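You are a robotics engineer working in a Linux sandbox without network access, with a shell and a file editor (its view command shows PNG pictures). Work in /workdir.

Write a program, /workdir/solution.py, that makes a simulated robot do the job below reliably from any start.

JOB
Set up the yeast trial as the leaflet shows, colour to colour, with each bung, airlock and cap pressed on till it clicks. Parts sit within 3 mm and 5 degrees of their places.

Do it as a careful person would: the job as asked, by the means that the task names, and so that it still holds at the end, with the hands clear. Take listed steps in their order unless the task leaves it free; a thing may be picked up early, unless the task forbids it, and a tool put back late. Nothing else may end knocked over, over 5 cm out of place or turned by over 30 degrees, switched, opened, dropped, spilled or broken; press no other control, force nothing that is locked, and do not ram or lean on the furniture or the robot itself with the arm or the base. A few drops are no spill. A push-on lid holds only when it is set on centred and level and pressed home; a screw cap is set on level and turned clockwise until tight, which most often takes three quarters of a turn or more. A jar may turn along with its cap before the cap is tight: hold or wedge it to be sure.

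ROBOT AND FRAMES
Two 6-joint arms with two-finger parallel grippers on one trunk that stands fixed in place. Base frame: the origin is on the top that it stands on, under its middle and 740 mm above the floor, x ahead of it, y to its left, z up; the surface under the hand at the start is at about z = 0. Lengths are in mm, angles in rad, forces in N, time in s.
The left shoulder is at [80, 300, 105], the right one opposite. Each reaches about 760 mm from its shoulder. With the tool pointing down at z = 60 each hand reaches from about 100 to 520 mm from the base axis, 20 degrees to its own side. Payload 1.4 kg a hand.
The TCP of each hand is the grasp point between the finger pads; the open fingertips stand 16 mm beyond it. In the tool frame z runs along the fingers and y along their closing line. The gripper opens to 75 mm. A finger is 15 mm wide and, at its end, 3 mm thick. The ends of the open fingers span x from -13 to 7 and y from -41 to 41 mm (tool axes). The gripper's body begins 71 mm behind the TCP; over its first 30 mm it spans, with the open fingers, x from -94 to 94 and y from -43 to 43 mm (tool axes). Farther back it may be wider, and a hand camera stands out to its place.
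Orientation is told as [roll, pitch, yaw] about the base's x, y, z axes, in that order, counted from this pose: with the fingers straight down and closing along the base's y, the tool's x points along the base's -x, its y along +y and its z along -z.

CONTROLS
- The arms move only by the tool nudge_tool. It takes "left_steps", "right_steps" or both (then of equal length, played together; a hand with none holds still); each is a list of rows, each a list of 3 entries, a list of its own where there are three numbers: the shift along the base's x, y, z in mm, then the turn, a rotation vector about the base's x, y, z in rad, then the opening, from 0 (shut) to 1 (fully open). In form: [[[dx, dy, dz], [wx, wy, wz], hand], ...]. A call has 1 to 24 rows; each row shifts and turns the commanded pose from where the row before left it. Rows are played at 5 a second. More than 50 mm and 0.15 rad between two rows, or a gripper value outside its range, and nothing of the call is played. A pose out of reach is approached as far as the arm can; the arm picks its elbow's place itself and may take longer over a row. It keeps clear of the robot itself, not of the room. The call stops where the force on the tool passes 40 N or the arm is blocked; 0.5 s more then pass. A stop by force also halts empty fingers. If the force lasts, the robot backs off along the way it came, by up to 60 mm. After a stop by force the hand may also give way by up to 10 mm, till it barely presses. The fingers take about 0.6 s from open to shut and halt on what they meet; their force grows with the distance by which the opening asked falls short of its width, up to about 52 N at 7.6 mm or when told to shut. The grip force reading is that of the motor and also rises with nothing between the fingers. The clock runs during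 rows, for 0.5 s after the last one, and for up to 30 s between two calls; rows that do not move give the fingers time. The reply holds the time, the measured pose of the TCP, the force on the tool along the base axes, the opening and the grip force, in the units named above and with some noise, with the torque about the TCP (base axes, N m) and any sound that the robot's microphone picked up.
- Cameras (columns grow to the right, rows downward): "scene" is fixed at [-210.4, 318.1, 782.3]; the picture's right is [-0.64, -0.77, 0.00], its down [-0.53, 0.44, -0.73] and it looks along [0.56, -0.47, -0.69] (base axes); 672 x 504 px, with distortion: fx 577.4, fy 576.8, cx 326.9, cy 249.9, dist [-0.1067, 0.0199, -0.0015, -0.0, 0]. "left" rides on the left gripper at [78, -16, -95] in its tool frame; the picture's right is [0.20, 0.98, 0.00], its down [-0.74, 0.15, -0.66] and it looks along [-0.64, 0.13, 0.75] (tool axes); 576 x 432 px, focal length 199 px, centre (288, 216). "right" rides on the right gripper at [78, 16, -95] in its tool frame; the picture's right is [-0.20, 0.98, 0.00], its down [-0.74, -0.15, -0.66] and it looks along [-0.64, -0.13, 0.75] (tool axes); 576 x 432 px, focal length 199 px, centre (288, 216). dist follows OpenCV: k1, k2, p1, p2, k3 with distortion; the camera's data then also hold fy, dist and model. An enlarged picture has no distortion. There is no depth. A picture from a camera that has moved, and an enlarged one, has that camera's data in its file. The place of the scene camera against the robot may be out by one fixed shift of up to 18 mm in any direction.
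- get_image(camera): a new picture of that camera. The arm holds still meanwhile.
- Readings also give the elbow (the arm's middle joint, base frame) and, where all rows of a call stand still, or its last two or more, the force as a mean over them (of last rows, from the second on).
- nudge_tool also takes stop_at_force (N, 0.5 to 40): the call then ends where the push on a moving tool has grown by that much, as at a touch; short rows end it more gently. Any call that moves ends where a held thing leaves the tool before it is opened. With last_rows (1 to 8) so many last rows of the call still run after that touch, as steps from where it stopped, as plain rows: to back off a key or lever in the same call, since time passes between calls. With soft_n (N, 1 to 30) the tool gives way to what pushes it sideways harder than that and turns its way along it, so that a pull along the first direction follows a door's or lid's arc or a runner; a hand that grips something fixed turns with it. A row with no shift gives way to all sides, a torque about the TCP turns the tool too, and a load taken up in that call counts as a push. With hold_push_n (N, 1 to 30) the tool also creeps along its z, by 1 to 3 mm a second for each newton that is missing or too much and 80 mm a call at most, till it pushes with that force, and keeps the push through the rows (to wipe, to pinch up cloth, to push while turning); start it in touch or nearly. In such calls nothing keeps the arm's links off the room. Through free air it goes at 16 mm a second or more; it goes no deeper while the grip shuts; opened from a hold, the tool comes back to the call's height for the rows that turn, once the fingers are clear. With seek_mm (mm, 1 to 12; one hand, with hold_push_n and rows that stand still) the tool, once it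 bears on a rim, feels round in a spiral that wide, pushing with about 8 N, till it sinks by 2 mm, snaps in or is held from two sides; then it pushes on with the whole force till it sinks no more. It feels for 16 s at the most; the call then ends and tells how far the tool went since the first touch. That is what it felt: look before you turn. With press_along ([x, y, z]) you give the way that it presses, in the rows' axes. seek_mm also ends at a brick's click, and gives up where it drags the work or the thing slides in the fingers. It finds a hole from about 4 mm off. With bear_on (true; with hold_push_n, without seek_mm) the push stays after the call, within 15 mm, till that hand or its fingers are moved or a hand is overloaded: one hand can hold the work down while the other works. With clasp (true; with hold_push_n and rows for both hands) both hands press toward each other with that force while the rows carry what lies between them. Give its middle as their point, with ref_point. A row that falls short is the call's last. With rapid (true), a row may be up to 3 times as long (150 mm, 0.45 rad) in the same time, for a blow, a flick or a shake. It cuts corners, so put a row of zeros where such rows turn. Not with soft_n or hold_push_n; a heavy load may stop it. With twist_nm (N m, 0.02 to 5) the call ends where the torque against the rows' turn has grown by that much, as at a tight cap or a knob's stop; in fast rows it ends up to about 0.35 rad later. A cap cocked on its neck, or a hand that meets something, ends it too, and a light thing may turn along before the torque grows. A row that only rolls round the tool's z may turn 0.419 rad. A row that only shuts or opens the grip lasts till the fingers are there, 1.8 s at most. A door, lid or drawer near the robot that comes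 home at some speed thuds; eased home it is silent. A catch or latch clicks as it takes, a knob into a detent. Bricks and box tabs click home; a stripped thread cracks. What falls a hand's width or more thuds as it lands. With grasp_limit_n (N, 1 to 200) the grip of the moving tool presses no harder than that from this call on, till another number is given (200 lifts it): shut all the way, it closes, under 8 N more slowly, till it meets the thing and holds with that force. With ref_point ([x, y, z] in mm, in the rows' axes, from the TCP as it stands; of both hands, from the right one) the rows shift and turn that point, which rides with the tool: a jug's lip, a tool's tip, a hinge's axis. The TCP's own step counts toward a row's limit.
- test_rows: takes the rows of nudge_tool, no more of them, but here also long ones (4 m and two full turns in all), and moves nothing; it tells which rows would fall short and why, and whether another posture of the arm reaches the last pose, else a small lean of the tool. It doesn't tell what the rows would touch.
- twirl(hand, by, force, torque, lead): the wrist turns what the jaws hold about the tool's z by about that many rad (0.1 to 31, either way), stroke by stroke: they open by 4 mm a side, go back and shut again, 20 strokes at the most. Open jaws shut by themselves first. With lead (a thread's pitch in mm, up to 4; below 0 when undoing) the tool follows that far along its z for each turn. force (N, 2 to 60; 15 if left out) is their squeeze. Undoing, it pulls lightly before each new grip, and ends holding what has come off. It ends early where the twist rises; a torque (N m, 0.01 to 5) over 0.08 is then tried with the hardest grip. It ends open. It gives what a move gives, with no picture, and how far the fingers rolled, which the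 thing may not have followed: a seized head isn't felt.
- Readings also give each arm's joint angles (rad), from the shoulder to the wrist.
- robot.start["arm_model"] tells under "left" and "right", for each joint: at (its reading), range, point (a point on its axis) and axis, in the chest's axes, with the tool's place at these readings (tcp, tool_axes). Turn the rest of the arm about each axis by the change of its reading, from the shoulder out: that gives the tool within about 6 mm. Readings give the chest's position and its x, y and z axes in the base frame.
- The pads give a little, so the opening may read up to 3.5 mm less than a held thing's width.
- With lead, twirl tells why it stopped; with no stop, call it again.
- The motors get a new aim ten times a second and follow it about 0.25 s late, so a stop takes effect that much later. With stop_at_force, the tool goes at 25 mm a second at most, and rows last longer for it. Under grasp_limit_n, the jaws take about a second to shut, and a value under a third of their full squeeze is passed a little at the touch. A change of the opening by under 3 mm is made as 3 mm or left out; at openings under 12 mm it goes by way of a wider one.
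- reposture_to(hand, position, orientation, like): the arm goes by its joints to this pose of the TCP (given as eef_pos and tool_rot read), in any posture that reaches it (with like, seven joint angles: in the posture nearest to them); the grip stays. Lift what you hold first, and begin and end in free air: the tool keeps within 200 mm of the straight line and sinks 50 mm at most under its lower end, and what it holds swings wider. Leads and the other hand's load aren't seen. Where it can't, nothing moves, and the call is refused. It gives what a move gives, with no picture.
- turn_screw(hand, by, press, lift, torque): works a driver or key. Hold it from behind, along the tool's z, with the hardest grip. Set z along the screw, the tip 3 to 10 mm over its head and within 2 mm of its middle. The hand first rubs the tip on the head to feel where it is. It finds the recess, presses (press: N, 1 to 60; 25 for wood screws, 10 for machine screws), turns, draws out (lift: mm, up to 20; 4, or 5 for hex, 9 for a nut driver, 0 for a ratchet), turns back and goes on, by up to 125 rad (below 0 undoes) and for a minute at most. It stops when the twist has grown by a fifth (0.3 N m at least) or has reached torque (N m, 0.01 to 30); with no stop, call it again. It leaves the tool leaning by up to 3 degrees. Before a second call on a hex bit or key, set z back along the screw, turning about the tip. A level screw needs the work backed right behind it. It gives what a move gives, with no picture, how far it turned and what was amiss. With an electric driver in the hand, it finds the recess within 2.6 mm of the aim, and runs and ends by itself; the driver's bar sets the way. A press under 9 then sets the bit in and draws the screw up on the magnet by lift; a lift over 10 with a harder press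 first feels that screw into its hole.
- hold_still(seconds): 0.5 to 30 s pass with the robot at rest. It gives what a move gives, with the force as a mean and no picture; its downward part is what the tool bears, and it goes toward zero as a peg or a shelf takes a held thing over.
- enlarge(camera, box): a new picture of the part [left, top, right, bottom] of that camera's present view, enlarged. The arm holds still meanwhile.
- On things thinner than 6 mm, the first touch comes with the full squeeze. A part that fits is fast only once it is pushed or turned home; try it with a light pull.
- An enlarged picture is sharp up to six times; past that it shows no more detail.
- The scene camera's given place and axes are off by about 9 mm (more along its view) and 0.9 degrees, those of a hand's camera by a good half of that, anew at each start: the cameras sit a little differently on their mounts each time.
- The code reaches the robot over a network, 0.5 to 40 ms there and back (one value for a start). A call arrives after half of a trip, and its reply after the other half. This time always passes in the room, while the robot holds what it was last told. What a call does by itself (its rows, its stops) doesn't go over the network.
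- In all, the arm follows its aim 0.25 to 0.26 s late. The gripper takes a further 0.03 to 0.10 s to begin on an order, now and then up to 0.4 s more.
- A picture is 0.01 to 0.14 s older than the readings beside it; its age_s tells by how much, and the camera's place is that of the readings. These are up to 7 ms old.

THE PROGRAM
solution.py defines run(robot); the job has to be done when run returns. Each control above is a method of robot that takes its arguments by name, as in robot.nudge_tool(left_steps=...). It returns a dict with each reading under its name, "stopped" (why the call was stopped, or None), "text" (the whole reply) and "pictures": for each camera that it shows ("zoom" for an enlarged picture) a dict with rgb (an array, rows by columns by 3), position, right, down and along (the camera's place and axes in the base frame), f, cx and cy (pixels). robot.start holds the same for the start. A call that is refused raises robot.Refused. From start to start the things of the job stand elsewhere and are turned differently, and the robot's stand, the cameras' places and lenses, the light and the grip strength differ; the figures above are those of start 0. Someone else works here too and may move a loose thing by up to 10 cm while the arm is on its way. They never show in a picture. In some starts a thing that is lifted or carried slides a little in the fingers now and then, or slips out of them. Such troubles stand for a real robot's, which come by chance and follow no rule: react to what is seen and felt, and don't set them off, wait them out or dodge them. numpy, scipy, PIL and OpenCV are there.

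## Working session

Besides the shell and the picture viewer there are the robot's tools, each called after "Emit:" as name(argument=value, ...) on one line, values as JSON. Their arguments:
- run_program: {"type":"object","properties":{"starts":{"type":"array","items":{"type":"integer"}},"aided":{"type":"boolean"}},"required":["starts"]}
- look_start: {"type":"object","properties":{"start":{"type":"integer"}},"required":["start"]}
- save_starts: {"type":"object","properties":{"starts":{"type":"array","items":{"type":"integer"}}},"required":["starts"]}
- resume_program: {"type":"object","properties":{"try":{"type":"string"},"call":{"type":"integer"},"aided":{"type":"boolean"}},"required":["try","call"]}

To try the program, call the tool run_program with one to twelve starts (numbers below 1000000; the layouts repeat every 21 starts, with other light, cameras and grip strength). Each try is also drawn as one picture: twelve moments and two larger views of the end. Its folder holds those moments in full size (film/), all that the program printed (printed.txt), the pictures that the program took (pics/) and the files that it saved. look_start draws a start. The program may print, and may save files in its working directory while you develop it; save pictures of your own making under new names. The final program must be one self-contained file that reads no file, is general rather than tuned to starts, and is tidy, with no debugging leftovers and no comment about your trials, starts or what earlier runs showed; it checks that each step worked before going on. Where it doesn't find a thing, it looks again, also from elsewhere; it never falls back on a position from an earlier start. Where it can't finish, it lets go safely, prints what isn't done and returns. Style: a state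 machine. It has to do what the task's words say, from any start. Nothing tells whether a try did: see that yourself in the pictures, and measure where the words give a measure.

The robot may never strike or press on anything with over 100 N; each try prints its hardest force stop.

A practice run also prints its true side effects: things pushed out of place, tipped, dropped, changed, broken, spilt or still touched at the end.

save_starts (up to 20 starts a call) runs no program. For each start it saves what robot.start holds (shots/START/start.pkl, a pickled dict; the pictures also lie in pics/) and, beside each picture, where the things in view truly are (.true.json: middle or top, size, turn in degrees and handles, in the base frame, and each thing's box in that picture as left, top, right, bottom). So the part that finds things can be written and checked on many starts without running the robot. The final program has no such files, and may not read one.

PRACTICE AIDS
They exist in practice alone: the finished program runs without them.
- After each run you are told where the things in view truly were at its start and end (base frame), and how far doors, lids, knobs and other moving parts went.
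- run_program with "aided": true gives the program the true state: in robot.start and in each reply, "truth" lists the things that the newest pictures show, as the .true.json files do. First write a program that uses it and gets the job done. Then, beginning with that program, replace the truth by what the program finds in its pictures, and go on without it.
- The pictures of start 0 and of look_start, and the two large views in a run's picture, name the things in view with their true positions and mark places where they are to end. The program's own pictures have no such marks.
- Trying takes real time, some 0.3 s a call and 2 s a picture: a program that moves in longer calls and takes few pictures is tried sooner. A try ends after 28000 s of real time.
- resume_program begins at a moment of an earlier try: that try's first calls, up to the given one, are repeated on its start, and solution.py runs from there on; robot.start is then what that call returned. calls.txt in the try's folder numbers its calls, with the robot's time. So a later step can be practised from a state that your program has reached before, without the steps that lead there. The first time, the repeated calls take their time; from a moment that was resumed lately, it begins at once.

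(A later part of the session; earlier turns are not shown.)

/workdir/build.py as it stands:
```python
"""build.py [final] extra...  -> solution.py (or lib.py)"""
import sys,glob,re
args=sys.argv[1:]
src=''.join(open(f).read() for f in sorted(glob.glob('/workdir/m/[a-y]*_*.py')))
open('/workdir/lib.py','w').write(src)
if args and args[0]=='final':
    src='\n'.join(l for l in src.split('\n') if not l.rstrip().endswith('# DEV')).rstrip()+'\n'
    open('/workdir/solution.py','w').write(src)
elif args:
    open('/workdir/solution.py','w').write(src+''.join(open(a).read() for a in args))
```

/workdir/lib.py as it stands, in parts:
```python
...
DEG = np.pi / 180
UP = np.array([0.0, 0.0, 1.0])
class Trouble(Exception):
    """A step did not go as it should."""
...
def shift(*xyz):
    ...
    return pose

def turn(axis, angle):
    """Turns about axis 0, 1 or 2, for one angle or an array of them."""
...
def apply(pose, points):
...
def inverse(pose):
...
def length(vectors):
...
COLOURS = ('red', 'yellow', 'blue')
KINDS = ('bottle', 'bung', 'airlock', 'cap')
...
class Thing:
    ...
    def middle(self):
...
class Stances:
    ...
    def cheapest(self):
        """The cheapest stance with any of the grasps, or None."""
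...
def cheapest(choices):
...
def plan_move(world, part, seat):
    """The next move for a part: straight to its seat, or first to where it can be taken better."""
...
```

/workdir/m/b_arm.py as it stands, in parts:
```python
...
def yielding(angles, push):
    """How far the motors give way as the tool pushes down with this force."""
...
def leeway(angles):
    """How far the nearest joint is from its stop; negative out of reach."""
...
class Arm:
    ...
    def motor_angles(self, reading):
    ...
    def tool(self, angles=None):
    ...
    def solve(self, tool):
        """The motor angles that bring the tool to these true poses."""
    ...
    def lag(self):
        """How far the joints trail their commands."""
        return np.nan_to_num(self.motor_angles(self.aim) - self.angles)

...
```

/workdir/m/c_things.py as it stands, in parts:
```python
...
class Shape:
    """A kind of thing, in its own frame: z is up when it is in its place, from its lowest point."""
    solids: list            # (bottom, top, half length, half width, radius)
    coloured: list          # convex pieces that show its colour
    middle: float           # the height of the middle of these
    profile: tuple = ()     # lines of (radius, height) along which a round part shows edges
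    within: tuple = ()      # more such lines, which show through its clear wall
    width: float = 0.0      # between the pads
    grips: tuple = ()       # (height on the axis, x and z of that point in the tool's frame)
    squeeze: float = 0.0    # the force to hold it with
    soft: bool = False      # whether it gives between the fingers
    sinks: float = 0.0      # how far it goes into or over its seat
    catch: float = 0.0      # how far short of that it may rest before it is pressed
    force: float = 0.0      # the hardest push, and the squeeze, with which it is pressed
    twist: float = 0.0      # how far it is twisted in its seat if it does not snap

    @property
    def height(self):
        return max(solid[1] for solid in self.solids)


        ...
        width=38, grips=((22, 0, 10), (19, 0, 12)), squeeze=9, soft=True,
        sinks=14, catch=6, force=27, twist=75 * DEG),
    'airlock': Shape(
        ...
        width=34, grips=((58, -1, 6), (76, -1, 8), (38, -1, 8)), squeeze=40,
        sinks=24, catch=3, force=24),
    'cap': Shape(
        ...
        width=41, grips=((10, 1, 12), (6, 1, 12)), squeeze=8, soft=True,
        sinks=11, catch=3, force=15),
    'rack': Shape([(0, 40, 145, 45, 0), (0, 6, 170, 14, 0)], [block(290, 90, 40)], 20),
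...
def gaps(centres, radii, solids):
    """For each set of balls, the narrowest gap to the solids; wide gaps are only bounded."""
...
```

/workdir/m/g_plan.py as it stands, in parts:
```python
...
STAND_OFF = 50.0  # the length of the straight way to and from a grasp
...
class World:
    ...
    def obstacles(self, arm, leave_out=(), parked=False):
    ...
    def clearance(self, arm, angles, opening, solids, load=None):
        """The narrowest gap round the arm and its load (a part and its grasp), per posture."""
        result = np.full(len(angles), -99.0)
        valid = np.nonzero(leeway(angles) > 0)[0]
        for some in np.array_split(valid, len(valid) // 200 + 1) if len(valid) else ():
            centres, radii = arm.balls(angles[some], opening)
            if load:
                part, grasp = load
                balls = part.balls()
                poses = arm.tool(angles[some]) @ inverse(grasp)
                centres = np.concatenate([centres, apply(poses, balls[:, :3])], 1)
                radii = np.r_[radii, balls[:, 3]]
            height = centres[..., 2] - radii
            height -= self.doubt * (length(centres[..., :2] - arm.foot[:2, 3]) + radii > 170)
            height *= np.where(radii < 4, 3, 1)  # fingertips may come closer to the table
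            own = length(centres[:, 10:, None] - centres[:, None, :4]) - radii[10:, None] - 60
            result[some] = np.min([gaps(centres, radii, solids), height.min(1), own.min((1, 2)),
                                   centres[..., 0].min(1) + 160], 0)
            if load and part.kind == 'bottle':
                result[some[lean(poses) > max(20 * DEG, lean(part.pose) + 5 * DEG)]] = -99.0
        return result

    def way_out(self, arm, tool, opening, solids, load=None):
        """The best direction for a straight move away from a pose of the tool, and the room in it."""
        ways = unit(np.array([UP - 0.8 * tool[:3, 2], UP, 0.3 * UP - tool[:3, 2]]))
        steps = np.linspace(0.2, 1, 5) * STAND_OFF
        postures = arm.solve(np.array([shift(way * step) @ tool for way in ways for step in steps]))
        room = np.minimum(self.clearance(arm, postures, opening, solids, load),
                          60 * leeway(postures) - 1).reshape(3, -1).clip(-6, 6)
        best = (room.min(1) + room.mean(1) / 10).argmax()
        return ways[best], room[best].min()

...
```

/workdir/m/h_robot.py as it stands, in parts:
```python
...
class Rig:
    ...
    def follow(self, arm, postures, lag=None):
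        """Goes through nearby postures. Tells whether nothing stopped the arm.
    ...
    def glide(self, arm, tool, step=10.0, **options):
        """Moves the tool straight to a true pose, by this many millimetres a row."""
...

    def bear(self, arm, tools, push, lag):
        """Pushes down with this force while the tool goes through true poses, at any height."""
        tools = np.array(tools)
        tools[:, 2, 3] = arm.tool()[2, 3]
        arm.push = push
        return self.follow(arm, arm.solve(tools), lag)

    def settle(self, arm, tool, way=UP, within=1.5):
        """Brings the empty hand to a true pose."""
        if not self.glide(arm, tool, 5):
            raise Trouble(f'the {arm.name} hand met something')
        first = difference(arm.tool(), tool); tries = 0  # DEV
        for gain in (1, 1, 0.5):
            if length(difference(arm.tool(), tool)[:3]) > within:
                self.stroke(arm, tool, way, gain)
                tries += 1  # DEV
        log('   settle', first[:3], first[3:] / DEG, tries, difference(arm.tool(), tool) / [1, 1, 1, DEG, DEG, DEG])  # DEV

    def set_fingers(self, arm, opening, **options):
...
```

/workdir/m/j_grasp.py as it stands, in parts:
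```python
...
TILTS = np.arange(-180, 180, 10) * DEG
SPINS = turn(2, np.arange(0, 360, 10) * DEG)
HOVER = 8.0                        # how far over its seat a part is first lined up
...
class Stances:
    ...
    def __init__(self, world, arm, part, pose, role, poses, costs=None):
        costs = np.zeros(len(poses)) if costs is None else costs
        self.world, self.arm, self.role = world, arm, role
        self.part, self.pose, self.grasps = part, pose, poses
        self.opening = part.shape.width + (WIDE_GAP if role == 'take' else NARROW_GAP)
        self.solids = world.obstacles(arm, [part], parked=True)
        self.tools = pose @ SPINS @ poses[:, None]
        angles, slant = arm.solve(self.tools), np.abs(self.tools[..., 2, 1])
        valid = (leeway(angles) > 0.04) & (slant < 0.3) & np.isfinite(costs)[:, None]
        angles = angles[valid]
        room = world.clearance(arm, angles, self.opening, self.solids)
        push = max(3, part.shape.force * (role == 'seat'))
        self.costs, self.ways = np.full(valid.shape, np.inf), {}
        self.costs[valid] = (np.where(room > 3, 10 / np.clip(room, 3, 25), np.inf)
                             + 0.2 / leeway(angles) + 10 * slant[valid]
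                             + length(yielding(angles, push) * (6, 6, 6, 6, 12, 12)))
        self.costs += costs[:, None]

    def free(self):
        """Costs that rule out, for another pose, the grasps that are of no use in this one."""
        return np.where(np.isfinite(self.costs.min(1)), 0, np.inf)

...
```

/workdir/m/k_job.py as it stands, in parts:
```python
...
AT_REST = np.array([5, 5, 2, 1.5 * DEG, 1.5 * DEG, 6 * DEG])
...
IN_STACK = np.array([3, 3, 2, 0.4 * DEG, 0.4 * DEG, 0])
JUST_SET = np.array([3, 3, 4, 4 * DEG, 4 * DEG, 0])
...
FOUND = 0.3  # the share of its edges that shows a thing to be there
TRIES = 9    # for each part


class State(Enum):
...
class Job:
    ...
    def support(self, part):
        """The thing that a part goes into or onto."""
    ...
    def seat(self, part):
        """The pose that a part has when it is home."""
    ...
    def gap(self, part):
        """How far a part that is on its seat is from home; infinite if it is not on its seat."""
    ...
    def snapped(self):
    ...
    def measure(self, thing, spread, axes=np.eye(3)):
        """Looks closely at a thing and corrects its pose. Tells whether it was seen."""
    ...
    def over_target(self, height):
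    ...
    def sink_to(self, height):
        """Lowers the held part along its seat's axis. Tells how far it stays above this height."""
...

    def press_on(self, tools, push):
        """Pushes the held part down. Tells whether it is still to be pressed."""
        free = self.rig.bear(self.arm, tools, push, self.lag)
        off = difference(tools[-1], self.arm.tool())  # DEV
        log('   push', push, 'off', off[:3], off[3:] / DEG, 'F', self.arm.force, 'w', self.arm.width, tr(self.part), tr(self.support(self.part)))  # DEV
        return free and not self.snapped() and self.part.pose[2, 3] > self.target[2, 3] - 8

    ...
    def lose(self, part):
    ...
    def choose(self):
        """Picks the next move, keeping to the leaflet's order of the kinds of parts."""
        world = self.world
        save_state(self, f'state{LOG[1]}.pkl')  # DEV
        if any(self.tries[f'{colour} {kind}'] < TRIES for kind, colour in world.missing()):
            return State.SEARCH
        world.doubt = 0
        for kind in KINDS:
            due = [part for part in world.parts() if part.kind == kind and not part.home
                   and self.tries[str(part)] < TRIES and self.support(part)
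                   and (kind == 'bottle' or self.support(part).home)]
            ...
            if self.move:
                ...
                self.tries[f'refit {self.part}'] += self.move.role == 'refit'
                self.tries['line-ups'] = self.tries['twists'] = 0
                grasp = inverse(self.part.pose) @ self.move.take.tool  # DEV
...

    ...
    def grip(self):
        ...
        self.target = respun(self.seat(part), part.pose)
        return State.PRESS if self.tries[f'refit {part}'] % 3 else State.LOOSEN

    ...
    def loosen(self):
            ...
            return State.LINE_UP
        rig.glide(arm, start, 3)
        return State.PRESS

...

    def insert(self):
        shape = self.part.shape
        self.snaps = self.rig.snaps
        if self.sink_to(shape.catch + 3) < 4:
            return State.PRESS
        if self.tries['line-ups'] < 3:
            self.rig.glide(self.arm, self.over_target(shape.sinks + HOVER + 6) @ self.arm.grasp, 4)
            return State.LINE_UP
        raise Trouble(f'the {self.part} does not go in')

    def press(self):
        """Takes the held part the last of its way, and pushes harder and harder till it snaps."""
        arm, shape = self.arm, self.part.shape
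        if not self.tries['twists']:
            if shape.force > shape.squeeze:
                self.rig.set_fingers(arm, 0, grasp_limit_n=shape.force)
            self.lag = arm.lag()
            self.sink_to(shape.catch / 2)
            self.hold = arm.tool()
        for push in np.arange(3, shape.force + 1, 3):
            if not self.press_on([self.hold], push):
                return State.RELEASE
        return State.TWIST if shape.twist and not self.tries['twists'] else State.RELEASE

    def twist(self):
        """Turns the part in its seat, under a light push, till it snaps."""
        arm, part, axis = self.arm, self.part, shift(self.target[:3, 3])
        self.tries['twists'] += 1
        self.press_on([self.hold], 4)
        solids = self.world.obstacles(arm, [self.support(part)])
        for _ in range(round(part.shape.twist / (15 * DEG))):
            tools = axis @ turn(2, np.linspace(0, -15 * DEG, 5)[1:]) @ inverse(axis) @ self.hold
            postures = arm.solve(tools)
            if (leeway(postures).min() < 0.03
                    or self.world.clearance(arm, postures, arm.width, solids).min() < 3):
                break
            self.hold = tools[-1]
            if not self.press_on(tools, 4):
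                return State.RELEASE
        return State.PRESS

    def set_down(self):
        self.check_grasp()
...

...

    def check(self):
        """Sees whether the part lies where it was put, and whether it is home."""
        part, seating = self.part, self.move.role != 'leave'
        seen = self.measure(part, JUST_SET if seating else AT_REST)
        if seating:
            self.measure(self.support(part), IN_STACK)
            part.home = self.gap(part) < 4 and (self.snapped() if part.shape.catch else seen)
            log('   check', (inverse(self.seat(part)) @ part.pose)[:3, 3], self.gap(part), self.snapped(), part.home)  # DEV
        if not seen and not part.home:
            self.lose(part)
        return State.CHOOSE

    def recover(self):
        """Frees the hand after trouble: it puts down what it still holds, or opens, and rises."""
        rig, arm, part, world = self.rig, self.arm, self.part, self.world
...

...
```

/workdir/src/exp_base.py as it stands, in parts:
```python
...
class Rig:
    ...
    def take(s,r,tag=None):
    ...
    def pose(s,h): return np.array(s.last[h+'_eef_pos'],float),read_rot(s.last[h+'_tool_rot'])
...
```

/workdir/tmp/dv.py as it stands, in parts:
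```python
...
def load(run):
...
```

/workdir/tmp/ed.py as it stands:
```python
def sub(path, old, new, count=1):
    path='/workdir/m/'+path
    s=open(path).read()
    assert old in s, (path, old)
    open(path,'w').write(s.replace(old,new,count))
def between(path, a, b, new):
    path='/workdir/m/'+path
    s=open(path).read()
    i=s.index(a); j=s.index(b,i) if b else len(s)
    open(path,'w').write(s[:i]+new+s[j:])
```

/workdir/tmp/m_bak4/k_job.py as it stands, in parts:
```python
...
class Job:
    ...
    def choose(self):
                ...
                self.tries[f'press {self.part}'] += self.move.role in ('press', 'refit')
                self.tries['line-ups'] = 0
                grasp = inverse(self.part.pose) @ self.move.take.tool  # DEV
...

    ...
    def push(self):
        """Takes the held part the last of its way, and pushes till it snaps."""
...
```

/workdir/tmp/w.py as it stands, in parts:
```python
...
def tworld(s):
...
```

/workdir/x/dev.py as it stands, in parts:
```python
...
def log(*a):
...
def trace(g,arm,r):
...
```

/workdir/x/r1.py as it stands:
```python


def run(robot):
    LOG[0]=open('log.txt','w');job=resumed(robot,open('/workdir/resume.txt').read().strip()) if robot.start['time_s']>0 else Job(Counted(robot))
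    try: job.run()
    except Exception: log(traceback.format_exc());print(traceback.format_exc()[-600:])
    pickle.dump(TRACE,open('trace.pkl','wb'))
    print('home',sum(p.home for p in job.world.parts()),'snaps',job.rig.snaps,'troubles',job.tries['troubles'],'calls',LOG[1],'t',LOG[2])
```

```bash
cd /workdir && cat py; ./py -c "
import pickle
T=pickle.load(open('runs/026_start1/trace.pkl','rb'))
for t in T:
    if 240<=t['n']<=270 or 296<=t['n']<=309 or 428<=t['n']<=439 or 465<=t['n']<=472 or 566<=t['n']<=575: print(t['n'],t['arm'],t['w'],t['gf'],round(t['t'],1),t['held'],end=' | ')
"; sed -n 1,30p runs/026_start1/calls.txt | cut -c1-200; grep -n "grasp_limit" runs/026_start1/calls.txt | cut -c1-220 | head
```

```text
#!/bin/bash
cd /workdir && python3 build.py && OMP_NUM_THREADS=1 OPENBLAS_NUM_THREADS=1 PYTHONPATH=/workdir:/workdir/tmp:$PYTHONPATH python3 "$@"
241 left 59.5 0.0 340.0 None | 242 left 32.2 13.2 342.3 None | 243 left 32.5 8.9 343.8 yellow bung | 245 left 32.5 9.0 348.6 yellow bung | 247 left 33.2 13.2 349.9 yellow bung | 248 left 34.6 12.8 352.5 yellow bung | 250 left 34.6 12.8 355.4 yellow bung | 252 left 34.6 12.4 358.3 yellow bung | 254 left 34.6 12.5 361.3 yellow bung | 257 left 34.6 11.8 363.4 yellow bung | 258 left 34.6 24.3 364.7 yellow bung | 259 left 34.6 24.8 366.0 yellow bung | 260 left 34.6 24.3 366.7 yellow bung | 261 left 34.6 24.3 367.4 yellow bung | 262 left 34.6 24.3 368.2 yellow bung | 263 left 34.6 24.5 369.1 yellow bung | 264 left 34.6 24.5 369.8 yellow bung | 265 left 34.6 24.6 370.6 yellow bung | 266 left 34.6 24.4 371.3 yellow bung | 267 left 35.0 26.1 372.0 yellow bung | 268 left 34.6 25.8 372.8 yellow bung | 269 left 34.6 24.9 373.6 yellow bung | 270 left 34.6 25.3 375.0 yellow bung | 296 right 52.1 0.0 409.5 None | 297 right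 52.1 0.1 412.1 None | 298 right 37.1 10.5 414.3 None | 299 right 36.8 24.2 415.0 yellow bung | 300 right 36.8 24.3 415.7 yellow bung | 301 right 36.8 23.5 416.5 yellow bung | 302 right 36.8 23.7 417.2 yellow bung | 303 right 36.8 23.3 417.9 yellow bung | 304 right 36.8 23.9 418.6 yellow bung | 305 right 36.8 24.3 419.4 yellow bung | 306 right 36.8 23.4 420.1 yellow bung | 307 right 36.8 23.7 420.9 yellow bung | 308 right 36.8 23.7 421.7 yellow bung | 309 right 36.8 24.0 422.4 yellow bung | 428 left 35.0 10.6 606.8 blue bung | 429 left 34.6 24.5 608.1 blue bung | 430 left 34.6 24.1 609.6 blue bung | 431 left 34.6 24.4 610.3 blue bung | 432 left 34.6 24.4 611.0 blue bung | 433 left 34.6 24.8 611.8 blue bung | 434 left 34.6 23.9 612.5 blue bung | 435 left 34.6 23.8 613.2 blue bung | 436 left 34.6 24.4 614.0 blue bung | 437 left 34.6 24.3 614.7 blue bung | 438 left 34.6 23.8 615.6 blue bung | 439 left 34.6 24.2 616.5 blue bung | 465 right 32.9 37.2 658.6 yellow airlock | 466 right 32.9 37.2 659.3 yellow airlock | 467 right 32.9 37.3 660.0 yellow airlock | 468 right 32.9 37.6 660.8 yellow airlock | 469 right 32.9 36.7 661.5 yellow airlock | 470 right 32.9 37.6 662.2 yellow airlock | 471 right 32.9 37.2 662.9 yellow airlock | 472 right 32.9 37.3 663.9 yellow airlock | 567 left 40.2 6.6 830.1 red cap | 568 left 39.9 14.2 831.4 red cap | 569 left 39.9 14.3 832.3 red cap | 570 left 39.9 14.5 833.0 red cap | 571 left 39.9 14.3 833.8 red cap | 572 left 39.9 13.8 834.5 red cap | 573 left 39.9 14.4 835.2 red cap | 574 left 39.9 14.4 835.9 red cap | 575 left 39.9 14.1 836.7 red cap | 1 3.0 s nudge_tool
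2 5.9 s nudge_tool
3 8.8 s nudge_tool
4 14.0 s nudge_tool
5 14.0 s get_image
6 19.6 s nudge_tool
7 23.4 s nudge_tool
8 23.4 s get_image
9 25.5 s nudge_tool
10 25.5 s get_image
11 29.2 s nudge_tool
12 29.3 s get_image
13 34.4 s nudge_tool
14 34.4 s get_image
15 36.4 s nudge_tool
16 36.4 s get_image
17 41.9 s nudge_tool
18 44.3 s nudge_tool
19 44.3 s get_image
20 49.9 s nudge_tool
21 51.8 s nudge_tool
22 51.8 s get_image
23 55.4 s nudge_tool
24 55.4 s get_image
25 57.5 s nudge_tool
26 57.5 s get_image
27 63.0 s nudge_tool
28 65.2 s nudge_tool
29 65.2 s get_image
30 70.8 s nudge_tool
```

```bash
cd /workdir && ./lg 026 425 439 'settle| line |measure' 210; ./lg 026 330 339 'settle| line |measure' 210;  ls runs | tail -12; for r in 022 023 024 025; do echo == $r; grep -E " in |SOUND|TWIST|twist" runs/$r*/log.txt | cut -c1-200 | head -8; done
```

```text
[427 605s] INSERT blue bung
[428 607s]    in 9 [0.9 0.  2.4] [-0.4 -0.1  0.3] F [0.6 1.2 2. ] w 35.0 T0:[369.0, -96.0, 148.0] tilt 0 yaw -67.0 T0:[370.0, -95.0, 72.0] tilt 0 yaw 27.0
[428 607s] PRESS blue bung
[430 610s]    in 3.0 [ 1.8 -1.2  6.2] [-2.2 -0.8  0.6] F [0.1 0.8 5.2] w 34.6 T0:[371.0, -95.0, 146.0] tilt 3 yaw -67.0 T0:[371.0, -96.0, 72.0] tilt 0 yaw 23.0
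[431 610s]    push 3 off [0.3 0.3 0.7] [-0.2 -0.1  0.2] F [-1.9  1.8  6.6] w 34.6 T0:[371.0, -95.0, 146.0] tilt 3 yaw -67.0 T0:[371.0, -95.0, 72.0] tilt 0 yaw 23.0
[432 611s]    push 6 off [0.7 0.5 0.3] [ 0.1 -0.2  0.2] F [-2.   1.2  5.7] w 34.6 T0:[371.0, -95.0, 145.0] tilt 2 yaw -67.0 T0:[371.0, -95.0, 72.0] tilt 0 yaw 23.0
[433 612s]    push 9 off [ 1.   0.6 -1.4] [ 0.6 -0.  -0.1] F [-0.4 -0.8 10.1] w 34.6 T0:[370.0, -95.0, 142.0] tilt 2 yaw -67.0 T0:[371.0, -95.0, 72.0] tilt 0 yaw 23.0
[434 612s]    push 12 off [ 1.1  0.2 -2.6] [ 1.   0.1 -0.2] F [-0.9  1.  13.7] w 34.6 T0:[370.0, -95.0, 141.0] tilt 1 yaw -67.0 T0:[371.0, -95.0, 72.0] tilt 0 yaw 23.0
[435 613s]    push 15 off [ 1.1  0.6 -3.3] [ 0.8 -0.1 -0.3] F [-1.6 -0.2 16.8] w 34.6 T0:[370.0, -95.0, 141.0] tilt 2 yaw -67.0 T0:[371.0, -95.0, 72.0] tilt 0 yaw 23.0
[436 614s]    push 18 off [ 1.4 -0.3 -3.4] [ 0.7 -0.1 -0.1] F [-3.7  2.8 19.6] w 34.6 T0:[371.0, -95.0, 140.0] tilt 2 yaw -67.0 T0:[371.0, -95.0, 72.0] tilt 0 yaw 23.0
[437 615s]    push 21 off [ 1.  -0.2 -5.9] [ 1.3 -0.   0.2] F [-3.8  3.8 21.4] w 34.6 T0:[371.0, -95.0, 140.0] tilt 1 yaw -66.0 T0:[371.0, -96.0, 72.0] tilt 0 yaw 23.0
[438 615s] SOUND heard: snap
[438 616s]    push 24 off [ 0.9  0.4 -9.6] [1.9 0.1 0. ] F [-1.5  1.3 26.5] w 34.6 T0:[371.0, -95.0, 136.0] tilt 0 yaw -67.0 T0:[371.0, -95.0, 72.0] tilt 0 yaw 23.0
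[438 616s] RELEASE blue bung
[335 463s] INSERT red bung
[336 465s]    in 9 [-1.2  1.5  1.2] [-0.1  0.1 -0.1] F [ 1.4 -0.3  4.1] w 37.1 T0:[367.0, 98.0, 147.0] tilt 0 yaw 10.0 T0:[369.0, 96.0, 72.0] tilt 0 yaw 173.0
[336 465s] PRESS red bung
[338 467s]    in 3.0 [-1.3  1.1  4.7] [-0.3 -0.3 -0. ] F [-0.8  0.4 13.2] w 36.8 T0:[367.0, 98.0, 146.0] tilt 1 yaw 10.0 T0:[369.0, 96.0, 72.0] tilt 0 yaw 174.0
[339 468s]    push 3 off [0.6 0.6 0.8] [-0.1 -0.1  0.1] F [-2.9  1.2  5.5] w 36.8 T0:[367.0, 98.0, 146.0] tilt 1 yaw 10.0 T0:[369.0, 96.0, 72.0] tilt 0 yaw 174.0
015_start4
016_start1
017_start1
018_start1
019_start1
020_start1
021_start1
022_start1
023_start1
024_start1
025_start1
026_start1
== 022
== 023
[266 356s]    in [0.5 0.9 1.2] [0.8 0.5 0.3] F [ 1.4 -1.   1.5] w 37.1 T0:[369.0, 97.0, 147.0] tilt 1 yaw 12.0 T0:[369.0, 96.0, 72.0] tilt 0 yaw 173.0
[267 357s]    in [ 0.3 -0.4 -0.5] [0.9 0.5 0.2] F [ 1.8 -0.4  1.2] w 37.1 T0:[369.0, 96.0, 143.0] tilt 1 yaw 12.0 T0:[369.0, 96.0, 72.0] tilt 0 yaw 173.0
[284 373s] STOP stopped in row 2 (left hand): the force on the tool passed its limit at 40 N (the readings are from after the stop); the commanded pose is now the measured one ['stops so far', 'stoppe
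[302 387s] STOP stopped in row 1 (left hand): the force on the tool passed its limit at 42 N (the readings are from after the stop); the commanded pose is now the measured one ['stops so far', 'stoppe
[320 402s] STOP stopped in row 2 (left hand): the force on the tool passed its limit at 43 N (the readings are from after the stop); the commanded pose is now the measured one ['stops so far', 'stoppe
[349 433s]    in [ 1.  -0.9 -2.6] [0.7 0.6 0.4] F [ 3.6 -1.   1.6] w 35.0 T0:[370.0, 0.0, 143.0] tilt 2 yaw 117.0 T0:[371.0, 0.0, 72.0] tilt 0 yaw -153.0
[350 434s]    in [ 1.  -0.5  0.1] [0.6 0.5 0.3] F [-0.9  0.3 -4.3] w 35.0 T0:[370.0, 1.0, 143.0] tilt 3 yaw 117.0 T0:[371.0, 1.0, 72.0] tilt 0 yaw -153.0
[393 481s]    in [-0.2  0.5  0.7] [ 0.9  0.7 -0.1] F [ 2.  -0.5  6.9] w 35.0 T0:[368.0, -95.0, 148.0] tilt 4 yaw -82.0 T0:[370.0, -96.0, 72.0] tilt 0 yaw 30.0
== 024
== 025
[260 365s]    in 9 [0.7 0.7 0.9] [ 0.2 -0.3  0. ] F [ 1.9 -2.7  1.5] w 36.8 T0:[368.0, 2.0, 146.0] tilt 0 yaw 16.0 T0:[368.0, 2.0, 72.0] tilt 0 yaw -137.0
[261 367s]    in 3.0 [0.6 0.6 0.2] [ 0.1 -0.3  0.1] F [ 1.7 -2.8  1.1] w 36.8 T0:[368.0, 2.0, 140.0] tilt 1 yaw 16.0 T0:[368.0, 2.0, 72.0] tilt 0 yaw -137.0
[298 401s]    in 9 [ 0.4 -0.4  1.8] [0.4 0.5 0.1] F [-0.8  0.3  0. ] w 36.8 T0:[369.0, 1.0, 147.0] tilt 0 yaw 26.0 T0:[369.0, 0.0, 72.0] tilt 0 yaw -135.0
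[299 402s]    in 3.0 [1.1 0.1 0.9] [0.3 0.4 0.1] F [-0.3  0.4  0.8] w 36.8 T0:[369.0, 1.0, 141.0] tilt 0 yaw 26.0 T0:[369.0, 0.0, 72.0] tilt 0 yaw -135.0
[306 409s] SOUND heard: snap
[331 440s]    in 9 [0.1 0.  0.5] [-0.   0.3  0.2] F [ 0.3 -0.6  1.7] w 35.3 T0:[369.0, 97.0, 146.0] tilt 0 yaw 37.0 T0:[369.0, 96.0, 72.0] tilt 0 yaw 173.0
[332 441s]    in 3.0 [ 0.5  0.4 -0.5] [-0.   0.4  0.2] F [ 1.1 -0.6  1.7] w 35.3 T0:[369.0, 97.0, 139.0] tilt 0 yaw 37.0 T0:[369.0, 96.0, 72.0] tilt 0 yaw 173.0
[372 488s]    in 9 [ 1.3  0.7 -0.6] [ 0.  -0.3  0.1] F [ 2.7 -1.5  1.2] w 36.0 T0:[370.0, 96.0, 145.0] tilt 0 yaw 37.0 T0:[369.0, 95.0, 72.0] tilt 0 yaw 176.0
```

```bash
cd /workdir && cp -r m tmp/m_bak5 && cat > tmp/e1.py <<'EOF'
from ed import *
sub('b_arm.py','''        """How far the joints trail their commands."""
        return np.nan_to_num(self.motor_angles(self.aim) - self.angles)''','''        """How far the joints trail their commands, apart from what they give to a push."""
        return np.nan_to_num(self.motor_angles(self.aim) - self.angles
                             + yielding(self.angles, self.push))''')
sub('c_things.py','''    force: float = 0.0      # the hardest push, and the squeeze, with which it is pressed
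''','''    force: float = 0.0      # the hardest push with which it is pressed
    clench: float = 0.0     # the force to hold it with meanwhile
''')
sub('c_things.py','catch=6, force=27, twist','catch=6, force=30, clench=45, twist')
sub('c_things.py','catch=3, force=24)','catch=3, force=28, clench=45)')
sub('c_things.py','catch=3, force=15)','catch=3, force=20, clench=17)')
between('h_robot.py','    def bear(','    def settle(','''    def bear(self, arm, tools, push, lag=None):
        """Pushes down with this force while the tool goes through true poses, or stays below."""
        tools = np.array(tools)
        tools[:, 2, 3] = np.minimum(tools[:, 2, 3], arm.tool()[2, 3])
        arm.push = push
        return self.follow(arm, arm.solve(tools), lag)

''')
between('k_job.py','    def insert(self):','    def set_down(self):','''    def insert(self):
        """Lowers the part into or onto its seat, as far as it goes with little force."""
        arm, shape = self.arm, self.part.shape
        self.snaps = self.rig.snaps
        if self.sink_to(shape.catch + 3) > 4:
            if self.tries['line-ups'] >= 3:
                raise Trouble(f'the {self.part} does not go in')
            self.rig.glide(arm, self.over_target(shape.sinks + HOVER + 6) @ arm.grasp, 4)
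            return State.LINE_UP
        if shape.force:
            self.rig.set_fingers(arm, 0, grasp_limit_n=shape.clench)
        self.lag = arm.lag()
        short = self.sink_to(0)
        if not shape.force or np.isinf(short) or self.snapped():
            return State.RELEASE
        self.hold = shift(-short * UP) @ arm.tool()
        return State.TWIST if shape.twist and short < 3 else State.PRESS

    def twist(self):
        """Turns a part that has slid in without catching, under a light push, till it snaps."""
        arm, part, axis = self.arm, self.part, shift(self.target[:3, 3])
        solids = self.world.obstacles(arm, [self.support(part)])
        if not self.press_on([self.hold], TWIST_PUSH, self.lag):
            return State.RELEASE
        for _ in range(round(part.shape.twist / (15 * DEG))):
            tools = axis @ turn(2, np.linspace(0, -15 * DEG, 5)[1:]) @ inverse(axis) @ self.hold
            postures = arm.solve(tools)
            if (leeway(postures).min() < 0.03
                    or self.world.clearance(arm, postures, arm.width, solids).min() < 3):
                break
            self.hold = tools[-1]
            tools[:, 2, 3] = arm.tool()[2, 3]
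            if not self.press_on(tools, TWIST_PUSH):
                return State.RELEASE
        self.lag = arm.lag()
        return State.PRESS

    def press(self):
        """Pushes harder and harder till the part snaps home."""
        for share in (0.3, 0.55, 0.8, 1.0):
            if not self.press_on([self.hold], share * self.part.shape.force, self.lag):
                break
        return State.RELEASE

''')
sub('k_job.py','''    def press_on(self, tools, push):
        """Pushes the held part down. Tells whether it is still to be pressed."""
        free = self.rig.bear(self.arm, tools, push, self.lag)''','''    def press_on(self, tools, push, lag=None):
        """Pushes the held part down. Tells whether it is still to be pressed."""
        free = self.rig.bear(self.arm, tools, push, lag)''')
sub('k_job.py',"TRIES = 9    # for each part\n","TRIES = 9    # for each part\nTWIST_PUSH = 6.0\n")
sub('k_job.py',"self.tries['line-ups'] = self.tries['twists'] = 0","self.tries['line-ups'] = 0")
sub('k_job.py',"return State.PRESS if self.tries[f'refit {part}'] % 3","return State.INSERT if self.tries[f'refit {part}'] % 3")
sub('k_job.py',"""        rig.glide(arm, start, 3)
        return State.PRESS""","""        rig.glide(arm, start, 3)
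        return State.INSERT""")
between('k_job.py','    def check(self):','    def recover(self):','''    def check(self):
        """Sees whether the part lies where it was put, and whether it is home."""
        part, seating = self.part, self.move.role != 'leave'
        part.home = seating and self.snapped()
        seen = self.measure(part, IN_STACK if part.home else JUST_SET if seating else AT_REST)
        if seating and not part.home:
            self.measure(self.support(part), IN_STACK)
            part.home = seen and not part.shape.force and self.gap(part) < 4
        if seating: log('   check', (inverse(self.seat(part)) @ part.pose)[:3, 3], self.gap(part), self.snapped(), part.home)  # DEV
        if not seen and not part.home:
            self.lose(part)
        return State.CHOOSE

''')
sub('j_grasp.py','''        self.costs += costs[:, None]
''','''        self.costs += costs[:, None]
        if role == 'seat':
            ahead = [np.roll(np.isfinite(self.costs), k, 1) for k in range(int(part.shape.twist / SPIN) + 1)]
            self.costs += 0.3 * (~np.logical_and.accumulate(ahead)).sum(0)
''')
sub('j_grasp.py','SPINS = turn(2, np.arange(0, 360, 10) * DEG)','SPIN = 10 * DEG\nSPINS = turn(2, np.arange(36) * SPIN)')
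sub('g_plan.py','''        steps = np.linspace(0.2, 1, 5) * STAND_OFF
''','''        if load:
            balls = load[0].balls()
            if gaps(apply(tool @ inverse(load[1]), balls[:, :3])[None], balls[:, 3], solids)[0] < -3:
                ways, load = UP[None], None  # it sits in something
        steps = np.linspace(0.2, 1, 5) * STAND_OFF
''')
sub('g_plan.py',".reshape(3, -1).clip(-6, 6)",".reshape(len(ways), -1).clip(-6, 6)")
EOF
PYTHONPATH=tmp python3 tmp/e1.py && cat tmp/p1.py; ls shots | tr '\n' ' '; ls shots/8
```

```text
from w import *
def desc(m):
    if m is None: return 'NONE'
    al=np.degrees(np.arctan2(m.grasp[0,2],-m.grasp[2,2]))
    return f"{m.arm.name[0]}{al:.0f}{'' if m.role=='seat' else '>'}({m.cost:.0f})"
for s in map(int,sys.argv[1:]):
    W=tworld(s);out=[];t0=time.time()
    for k in KINDS:
        for c in COLOURS:
            p=W.things.get(f'{c} {k}')
            seat=W.wells[c]@shift(0,0,{'bottle':0,'bung':114,'airlock':124,'cap':200}[k])
            if p is None: W.things[f'{c} {k}']=Thing(k,c,seat);continue
            d=''
            for i in range(3):
                m=plan_move(W,p,seat);d+=desc(m)
                if m is None: d+=str(p.middle.round());break
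                p.pose=m.goal
                if m.role=='seat':break
            p.pose=seat;out.append(d)
        out.append('|')
    print(s,' '.join(out),round(time.time()-t0),flush=True)
0 1 10 11 12 13 14 15 16 17 18 19 2 3 4 5 6 7 8 9 pics
start.pkl
```

```bash
cd /workdir && cat tmp/w.py; ls shots/pics | head -8; ls pics | head; cat tmp/t.py 2>/dev/null | head -40
```

```text
from dv import *
def tworld(s):
    T=truth(s);st=pickle.load(open(f'shots/{s}/start.pkl','rb'));arms=[Arm(h,st) for h in ('left','right')]
    W=World(arms);W.doubt=0
    for a in arms: a.angles=a.rest.copy()
    for n,t in T.items():
        c=np.array(t['centre']);k=n.split()
        if k[0] in COLOURS:
            h=SHAPES[k[1]].height
            W.things[n]=Thing(k[1],k[0],shift(c)@turn(2,t['yaw']*DEG)@turn(1,-t['tilt']*DEG)@shift(0,0,-h/2))
    t=T['airlock stand'];W.things['wood stand']=Thing('stand','wood',shift(*t['centre'][:2],0)@turn(2,t['yaw']*DEG))
    ry=t['yaw'];sc=np.array(t['centre'][:2]);t=T.get('leaflet',dict(yaw=-90,centre=[670,-200,133]));y=t['yaw']
    W.things['white leaflet']=Thing('leaflet','white',shift(t['centre'])@turn(2,(y+90)*DEG)@shift(-18,0,0)@turn(1,LEAFLET_LEAN-np.pi/2))
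    y=ry;c={-90:sc+(-78,291),-45:sc+(-259,152),0:(400,70)}.get(int(y))
    r=W.things['cork rack']=Thing('rack','cork',shift(*c,0)@turn(2,y*DEG))
    W.wells={c:r.pose@shift(x,0,WELL_FLOOR) for c,x in zip(COLOURS,(-95,0,95))}
    return W
if __name__=='__main__':
    for s in range(20):
        T=truth(s);print(s,len(T),T.get('leaflet',{}).get('yaw'),T.get('leaflet',{}).get('centre'),T.get('airlock stand',{}).get('centre'),sorted({f'{c} {k}' for c in COLOURS for k in KINDS}-set(T)))
    for s in (0,8,11):
        f=pickle.load(open(f'runs/008_start{s}/found.pkl','rb'))[2]
        print(s,[(t.kind,t.pose[:3,3].round(),np.degrees(np.arctan2(t.pose[1,1 if t.kind=='leaflet' else 0],t.pose[0,1 if t.kind=='leaflet' else 0])).round()) for t in f[:3]])ls: cannot access 'shots/pics': No such file or directory
```

```bash
cd /workdir && sed -i "s/W.wells={c:r.pose@shift(x,0,WELL_FLOOR)/W.wells={c:shift(x,0,WELL_FLOOR)/" tmp/w.py && cat > tmp/p1.py <<'EOF'
from w import *
def desc(m):
    if m is None: return 'NONE'
    g=inverse(m.part.pose)@m.take.tool
    al=np.degrees(np.arctan2(length(g[:2,2])*np.sign(-g[2,0]),-g[2,2]))
    return f"{m.take.arm.name[0]}{al:.0f}{dict(seat='',leave='>',drag='~')[m.role]}({m.cost:.0f})"
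for s in map(int,sys.argv[1:]):
    W=tworld(s);out=[];t0=time.time();rack=W.things['cork rack']
    seatof=lambda k,c: rack.pose@W.wells[c]@shift(0,0,{'bottle':0,'bung':114,'airlock':118,'cap':195}[k])
    for k in KINDS:
        todo=[]
        for c in COLOURS:
            if f'{c} {k}' in W.things: todo.append(W.things[f'{c} {k}'])
            else: W.things[f'{c} {k}']=Thing(k,c,seatof(k,c))
        for i in range(7):
            if not todo: break
            m=cheapest(plan_move(W,p,seatof(k,p.colour)) for p in todo)
            if m is None: break
            out.append(m.part.colour[0]+':'+desc(m));m.part.pose=m.goal
            if m.role=='seat': todo.remove(m.part)
        for p in todo: out.append(f'NONE {p} {p.middle.round()}');p.pose=seatof(k,p.colour)
        out.append('|')
    print(s,' '.join(out),round(time.time()-t0),flush=True)
EOF
python3 build.py x/dev.py x/r1.py; (./py tmp/p1.py $(seq 0 19) > tmp/p1.out 2>&1 &) ; sleep 100; cat tmp/p1.out
```

```text
0 r:r40(2) y:r30(2) b:r50(2) | r:r20(3) b:r20(3) y:l50(5) | b:r90(4) y:r90(4) r:r-80(12) | y:r30(3) r:r30(4) | 5
1 r:l40(2) b:r40(2) y:l40(2) | y:l20(3) r:l20(3) b:l30(4) | y:r90(4) r:r100(7) b:r80(4) | r:l30(3) b:r30(3) y:r30(3) | 6
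2 r:r40(2) y:l50(2) b:r30(2) | y:r20(3) r:l20(3) b:r40(4) | r:r90(4) y:r90(4) NONE blue airlock [ 479. -141.   17.] | b:r30(3) y:r30(3) r:r30(4) | 17
3 r:l40(2) b:r40(2) y:r40(2) | y:r20(3) b:r10(3) r:r20(3) | y:r70(4) b:r90(5) r:r-50(6) | b:r30(3) y:r30(3) | 6
4 r:l50(2) b:l80(2) | r:r20(3) y:r20(3) b:r20(3) | y:r90(4) r:r-50(6) b:r-80(9) | b:r30(3) y:r30(3) r:r30(3) | 6
5 r:r40(2) b:r40(2) y:r30(2) | b:r20(3) r:r20(3) y:l50(5) | b:r60(4) y:r60(4) r:r90(7) | y:r30(3) r:r30(3) b:r30(4) | 6
6 y:r40(2) r:l40(2) b:r30(2) | b:r10(3) y:r20(3) r:r20(3) | y:r90(4) b:r-50(6) r:r-70(7) | y:r30(3) b:r30(3) r:r30(5) | 6
7 r:r40(2) b:r40(2) y:l50(2) | y:r20(3) b:r20(3) r:l40(4) | r:r90(4) b:r90(4) y:r70(4) | b:r30(3) r:r30(3) y:r30(4) | 5
8 b:l40(2) r:r40(2) y:r70(2) | b:l30(4) | r:l100(5) b:l-50(6) NONE yellow airlock [723. -68.  17.] | y:l30(3) b:l40(6) NONE red cap [755. 243.   8.] | 20
9 b:r40(2) r:l40(2) y:r40(2) | r:l30(4) b:r30(4) y:l40(4) | y:r90(4) r:r90(6) NONE blue airlock [ 431. -156.   17.] | b:r30(3) r:r30(3) y:r30(4) | 19
```

Emit:
run_program(starts=[3,6], aided=true)

```text
start 3: the program ran to its end; ended at 925 s after 538 calls; force stops 0; side effects: none; picture: runs/027_start3/film.png
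truly, at the start (base frame, mm): red trial bottle middle [417.0, 229.0, 64.0], turned 53.0 degrees; yellow trial bottle middle [455.0, 90.0, 64.0], turned -70.0 degrees; blue trial bottle middle [488.0, -45.0, 64.0], turned -136.0 degrees; red bung middle [379.0, 82.0, 14.0], turned -85.0 degrees; red airlock middle [326.0, -544.0, 17.0], turned -5.0 degrees; yellow bung middle [279.0, 16.0, 14.0], turned 68.0 degrees; yellow airlock middle [239.0, -278.0, 17.0], turned -39.0 degrees; yellow dust cap middle [263.0, -128.0, 8.0], turned 2.0 degrees; blue bung middle [267.0, 104.0, 14.0], turned 108.0 degrees; blue airlock middle [457.0, -283.0, 17.0], turned 110.0 degrees; blue dust cap middle [501.0, -165.0, 8.0], turned -131.0 degrees; airlock stand middle [450.0, -490.0, 14.0], turned -90.0 degrees; leaflet middle [658.0, -305.0, 133.0], turned -87.0 degrees
truly, at the end (base frame, mm): red trial bottle middle [369.0, -106.0, 72.0], turned -6.0 degrees; yellow trial bottle middle [369.0, -199.0, 72.0], turned 146.0 degrees; blue trial bottle middle [371.0, -296.0, 72.0], turned 172.0 degrees; red airlock middle [369.0, -106.0, 170.0], turned -156.0 degrees; red dust cap middle [369.0, -106.0, 211.0], turned 47.0 degrees; yellow bung middle [369.0, -199.0, 136.0], turned -124.0 degrees; yellow airlock middle [369.0, -199.0, 170.0], turned -175.0 degrees; yellow dust cap middle [369.0, -199.0, 211.0], turned 41.0 degrees; blue bung middle [372.0, -297.0, 137.0], turned 7.0 degrees; blue airlock middle [373.0, -296.0, 171.0], turned -141.0 degrees; blue dust cap middle [375.0, -293.0, 212.0], turned 177.0 degrees
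home 12 snaps 9 troubles 0 calls 538 t 925.2

start 6: the program ran to its end; ended at 913 s after 544 calls; force stops 0; side effects: none; picture: runs/027_start6/film.png
truly, at the start (base frame, mm): red trial bottle middle [380.0, 233.0, 64.0], turned -47.0 degrees; yellow trial bottle middle [489.0, -40.0, 64.0], turned 38.0 degrees; blue trial bottle middle [285.0, -210.0, 64.0], turned -128.0 degrees; red bung middle [293.0, 156.0, 14.0], turned -103.0 degrees; red airlock middle [472.0, -157.0, 17.0], turned -73.0 degrees; red dust cap middle [443.0, -360.0, 8.0], turned -112.0 degrees; yellow bung middle [268.0, 53.0, 14.0], turned -156.0 degrees; yellow airlock middle [476.0, -230.0, 17.0], turned 132.0 degrees; yellow dust cap middle [509.0, -306.0, 8.0], turned -106.0 degrees; blue bung middle [168.0, 24.0, 14.0], turned 111.0 degrees; blue airlock middle [349.0, -634.0, 17.0], turned -65.0 degrees; blue dust cap middle [300.0, -445.0, 8.0], turned -63.0 degrees; airlock stand middle [450.0, -490.0, 14.0], turned -90.0 degrees; leaflet middle [666.0, -93.0, 133.0], turned -85.0 degrees
truly, at the end (base frame, mm): red trial bottle middle [368.0, -105.0, 72.0], turned -46.0 degrees; yellow trial bottle middle [370.0, -199.0, 72.0], turned -151.0 degrees; blue trial bottle middle [372.0, -295.0, 72.0], turned -139.0 degrees; red bung middle [368.0, -105.0, 136.0], turned -136.0 degrees; red airlock middle [368.0, -105.0, 170.0], turned 150.0 degrees; red dust cap middle [368.0, -105.0, 211.0], turned 9.0 degrees; yellow bung middle [370.0, -199.0, 136.0], turned 29.0 degrees; yellow airlock middle [370.0, -199.0, 170.0], turned 153.0 degrees; yellow dust cap middle [370.0, -199.0, 211.0], turned -126.0 degrees; blue bung middle [372.0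, -295.0, 136.0], turned 41.0 degrees; blue airlock middle [372.0, -295.0, 170.0], turned -122.0 degrees; blue dust cap middle [372.0, -295.0, 211.0], turned -93.0 degrees
home 12 snaps 9 troubles 3 calls 544 t 913.2
```

```bash
cd /workdir; tail -n +11 tmp/p1.out
```

```text
10 r:r40(2) y:r40(2) b:r20(2) | y:r20(3) b:r30(3) r:r30(4) | r:r90(5) b:r90(7) y:r100(8) | r:r30(3) y:r30(4) b:r30(4) | 6
11 r:l40(2) b:r50(2) y:l50(2) | y:r20(3) r:r20(3) b:r20(3) | r:r100(8) y:r90(9) NONE blue airlock [ 768. -337.   17.] | r:r30(4) b:r30(4) y:r40(4) | 18
12 r:r40(2) y:r40(2) b:r40(2) | b:r10(3) r:r20(3) y:r20(3) | y:r90(4) r:r90(4) b:r-60(6) | y:r30(3) b:r30(4) r:r30(4) | 6
13 b:r40(2) y:r40(2) r:l30(2) | r:r20(3) y:r20(3) b:r40(4) | y:r90(4) b:l120>(13) b:l90(4) NONE red airlock [ 750. -348.   17.] | y:r30(3) r:r30(3) b:r30(4) | 36
14 r:l50(2) b:r50(2) y:l70(2) | y:r20(3) r:r20(3) b:r30(3) | b:r90(4) y:r90(4) r:r90(8) | r:r30(3) b:r30(3) y:r30(4) | 9
15 r:l40(2) b:r40(2) y:r40(2) | b:r10(3) y:r20(3) r:r20(3) | y:r90(4) r:r60(5) b:r90(7) | r:r30(3) b:r30(3) y:r30(7) | 11
16 r:r40(2) y:r40(2) b:r40(2) | y:r20(3) r:r20(3) b:r30(3) | r:r90(4) b:r90(7) NONE yellow airlock [ 475. -194.   17.] | r:r30(3) y:r30(3) b:r40(4) | 32
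17 r:l40(2) y:l50(2) b:r40(2) | y:r10(3) r:r20(3) b:r30(3) | r:r90(4) b:r-60(6) y:r-50(7) | r:r30(3) y:r30(3) b:r30(4) | 11
18 y:r40(2) r:r30(2) b:l80(2) | r:r20(3) y:r20(3) b:l40>(10) b:r10(3) | b:r-50(6) r:r-80(8) NONE yellow airlock [ 367. -285.   48.] | y:r30(3) r:r30(3) | 34
19 y:r40(2) r:l40(2) b:r40(2) | r:l20(3) b:r20(3) y:l40(4) | b:r-60(6) r:r100(8) NONE yellow airlock [ 769. -329.   17.] | y:r30(3) b:r30(4) NONE red cap [ 704. -171.    8.] | 40
```

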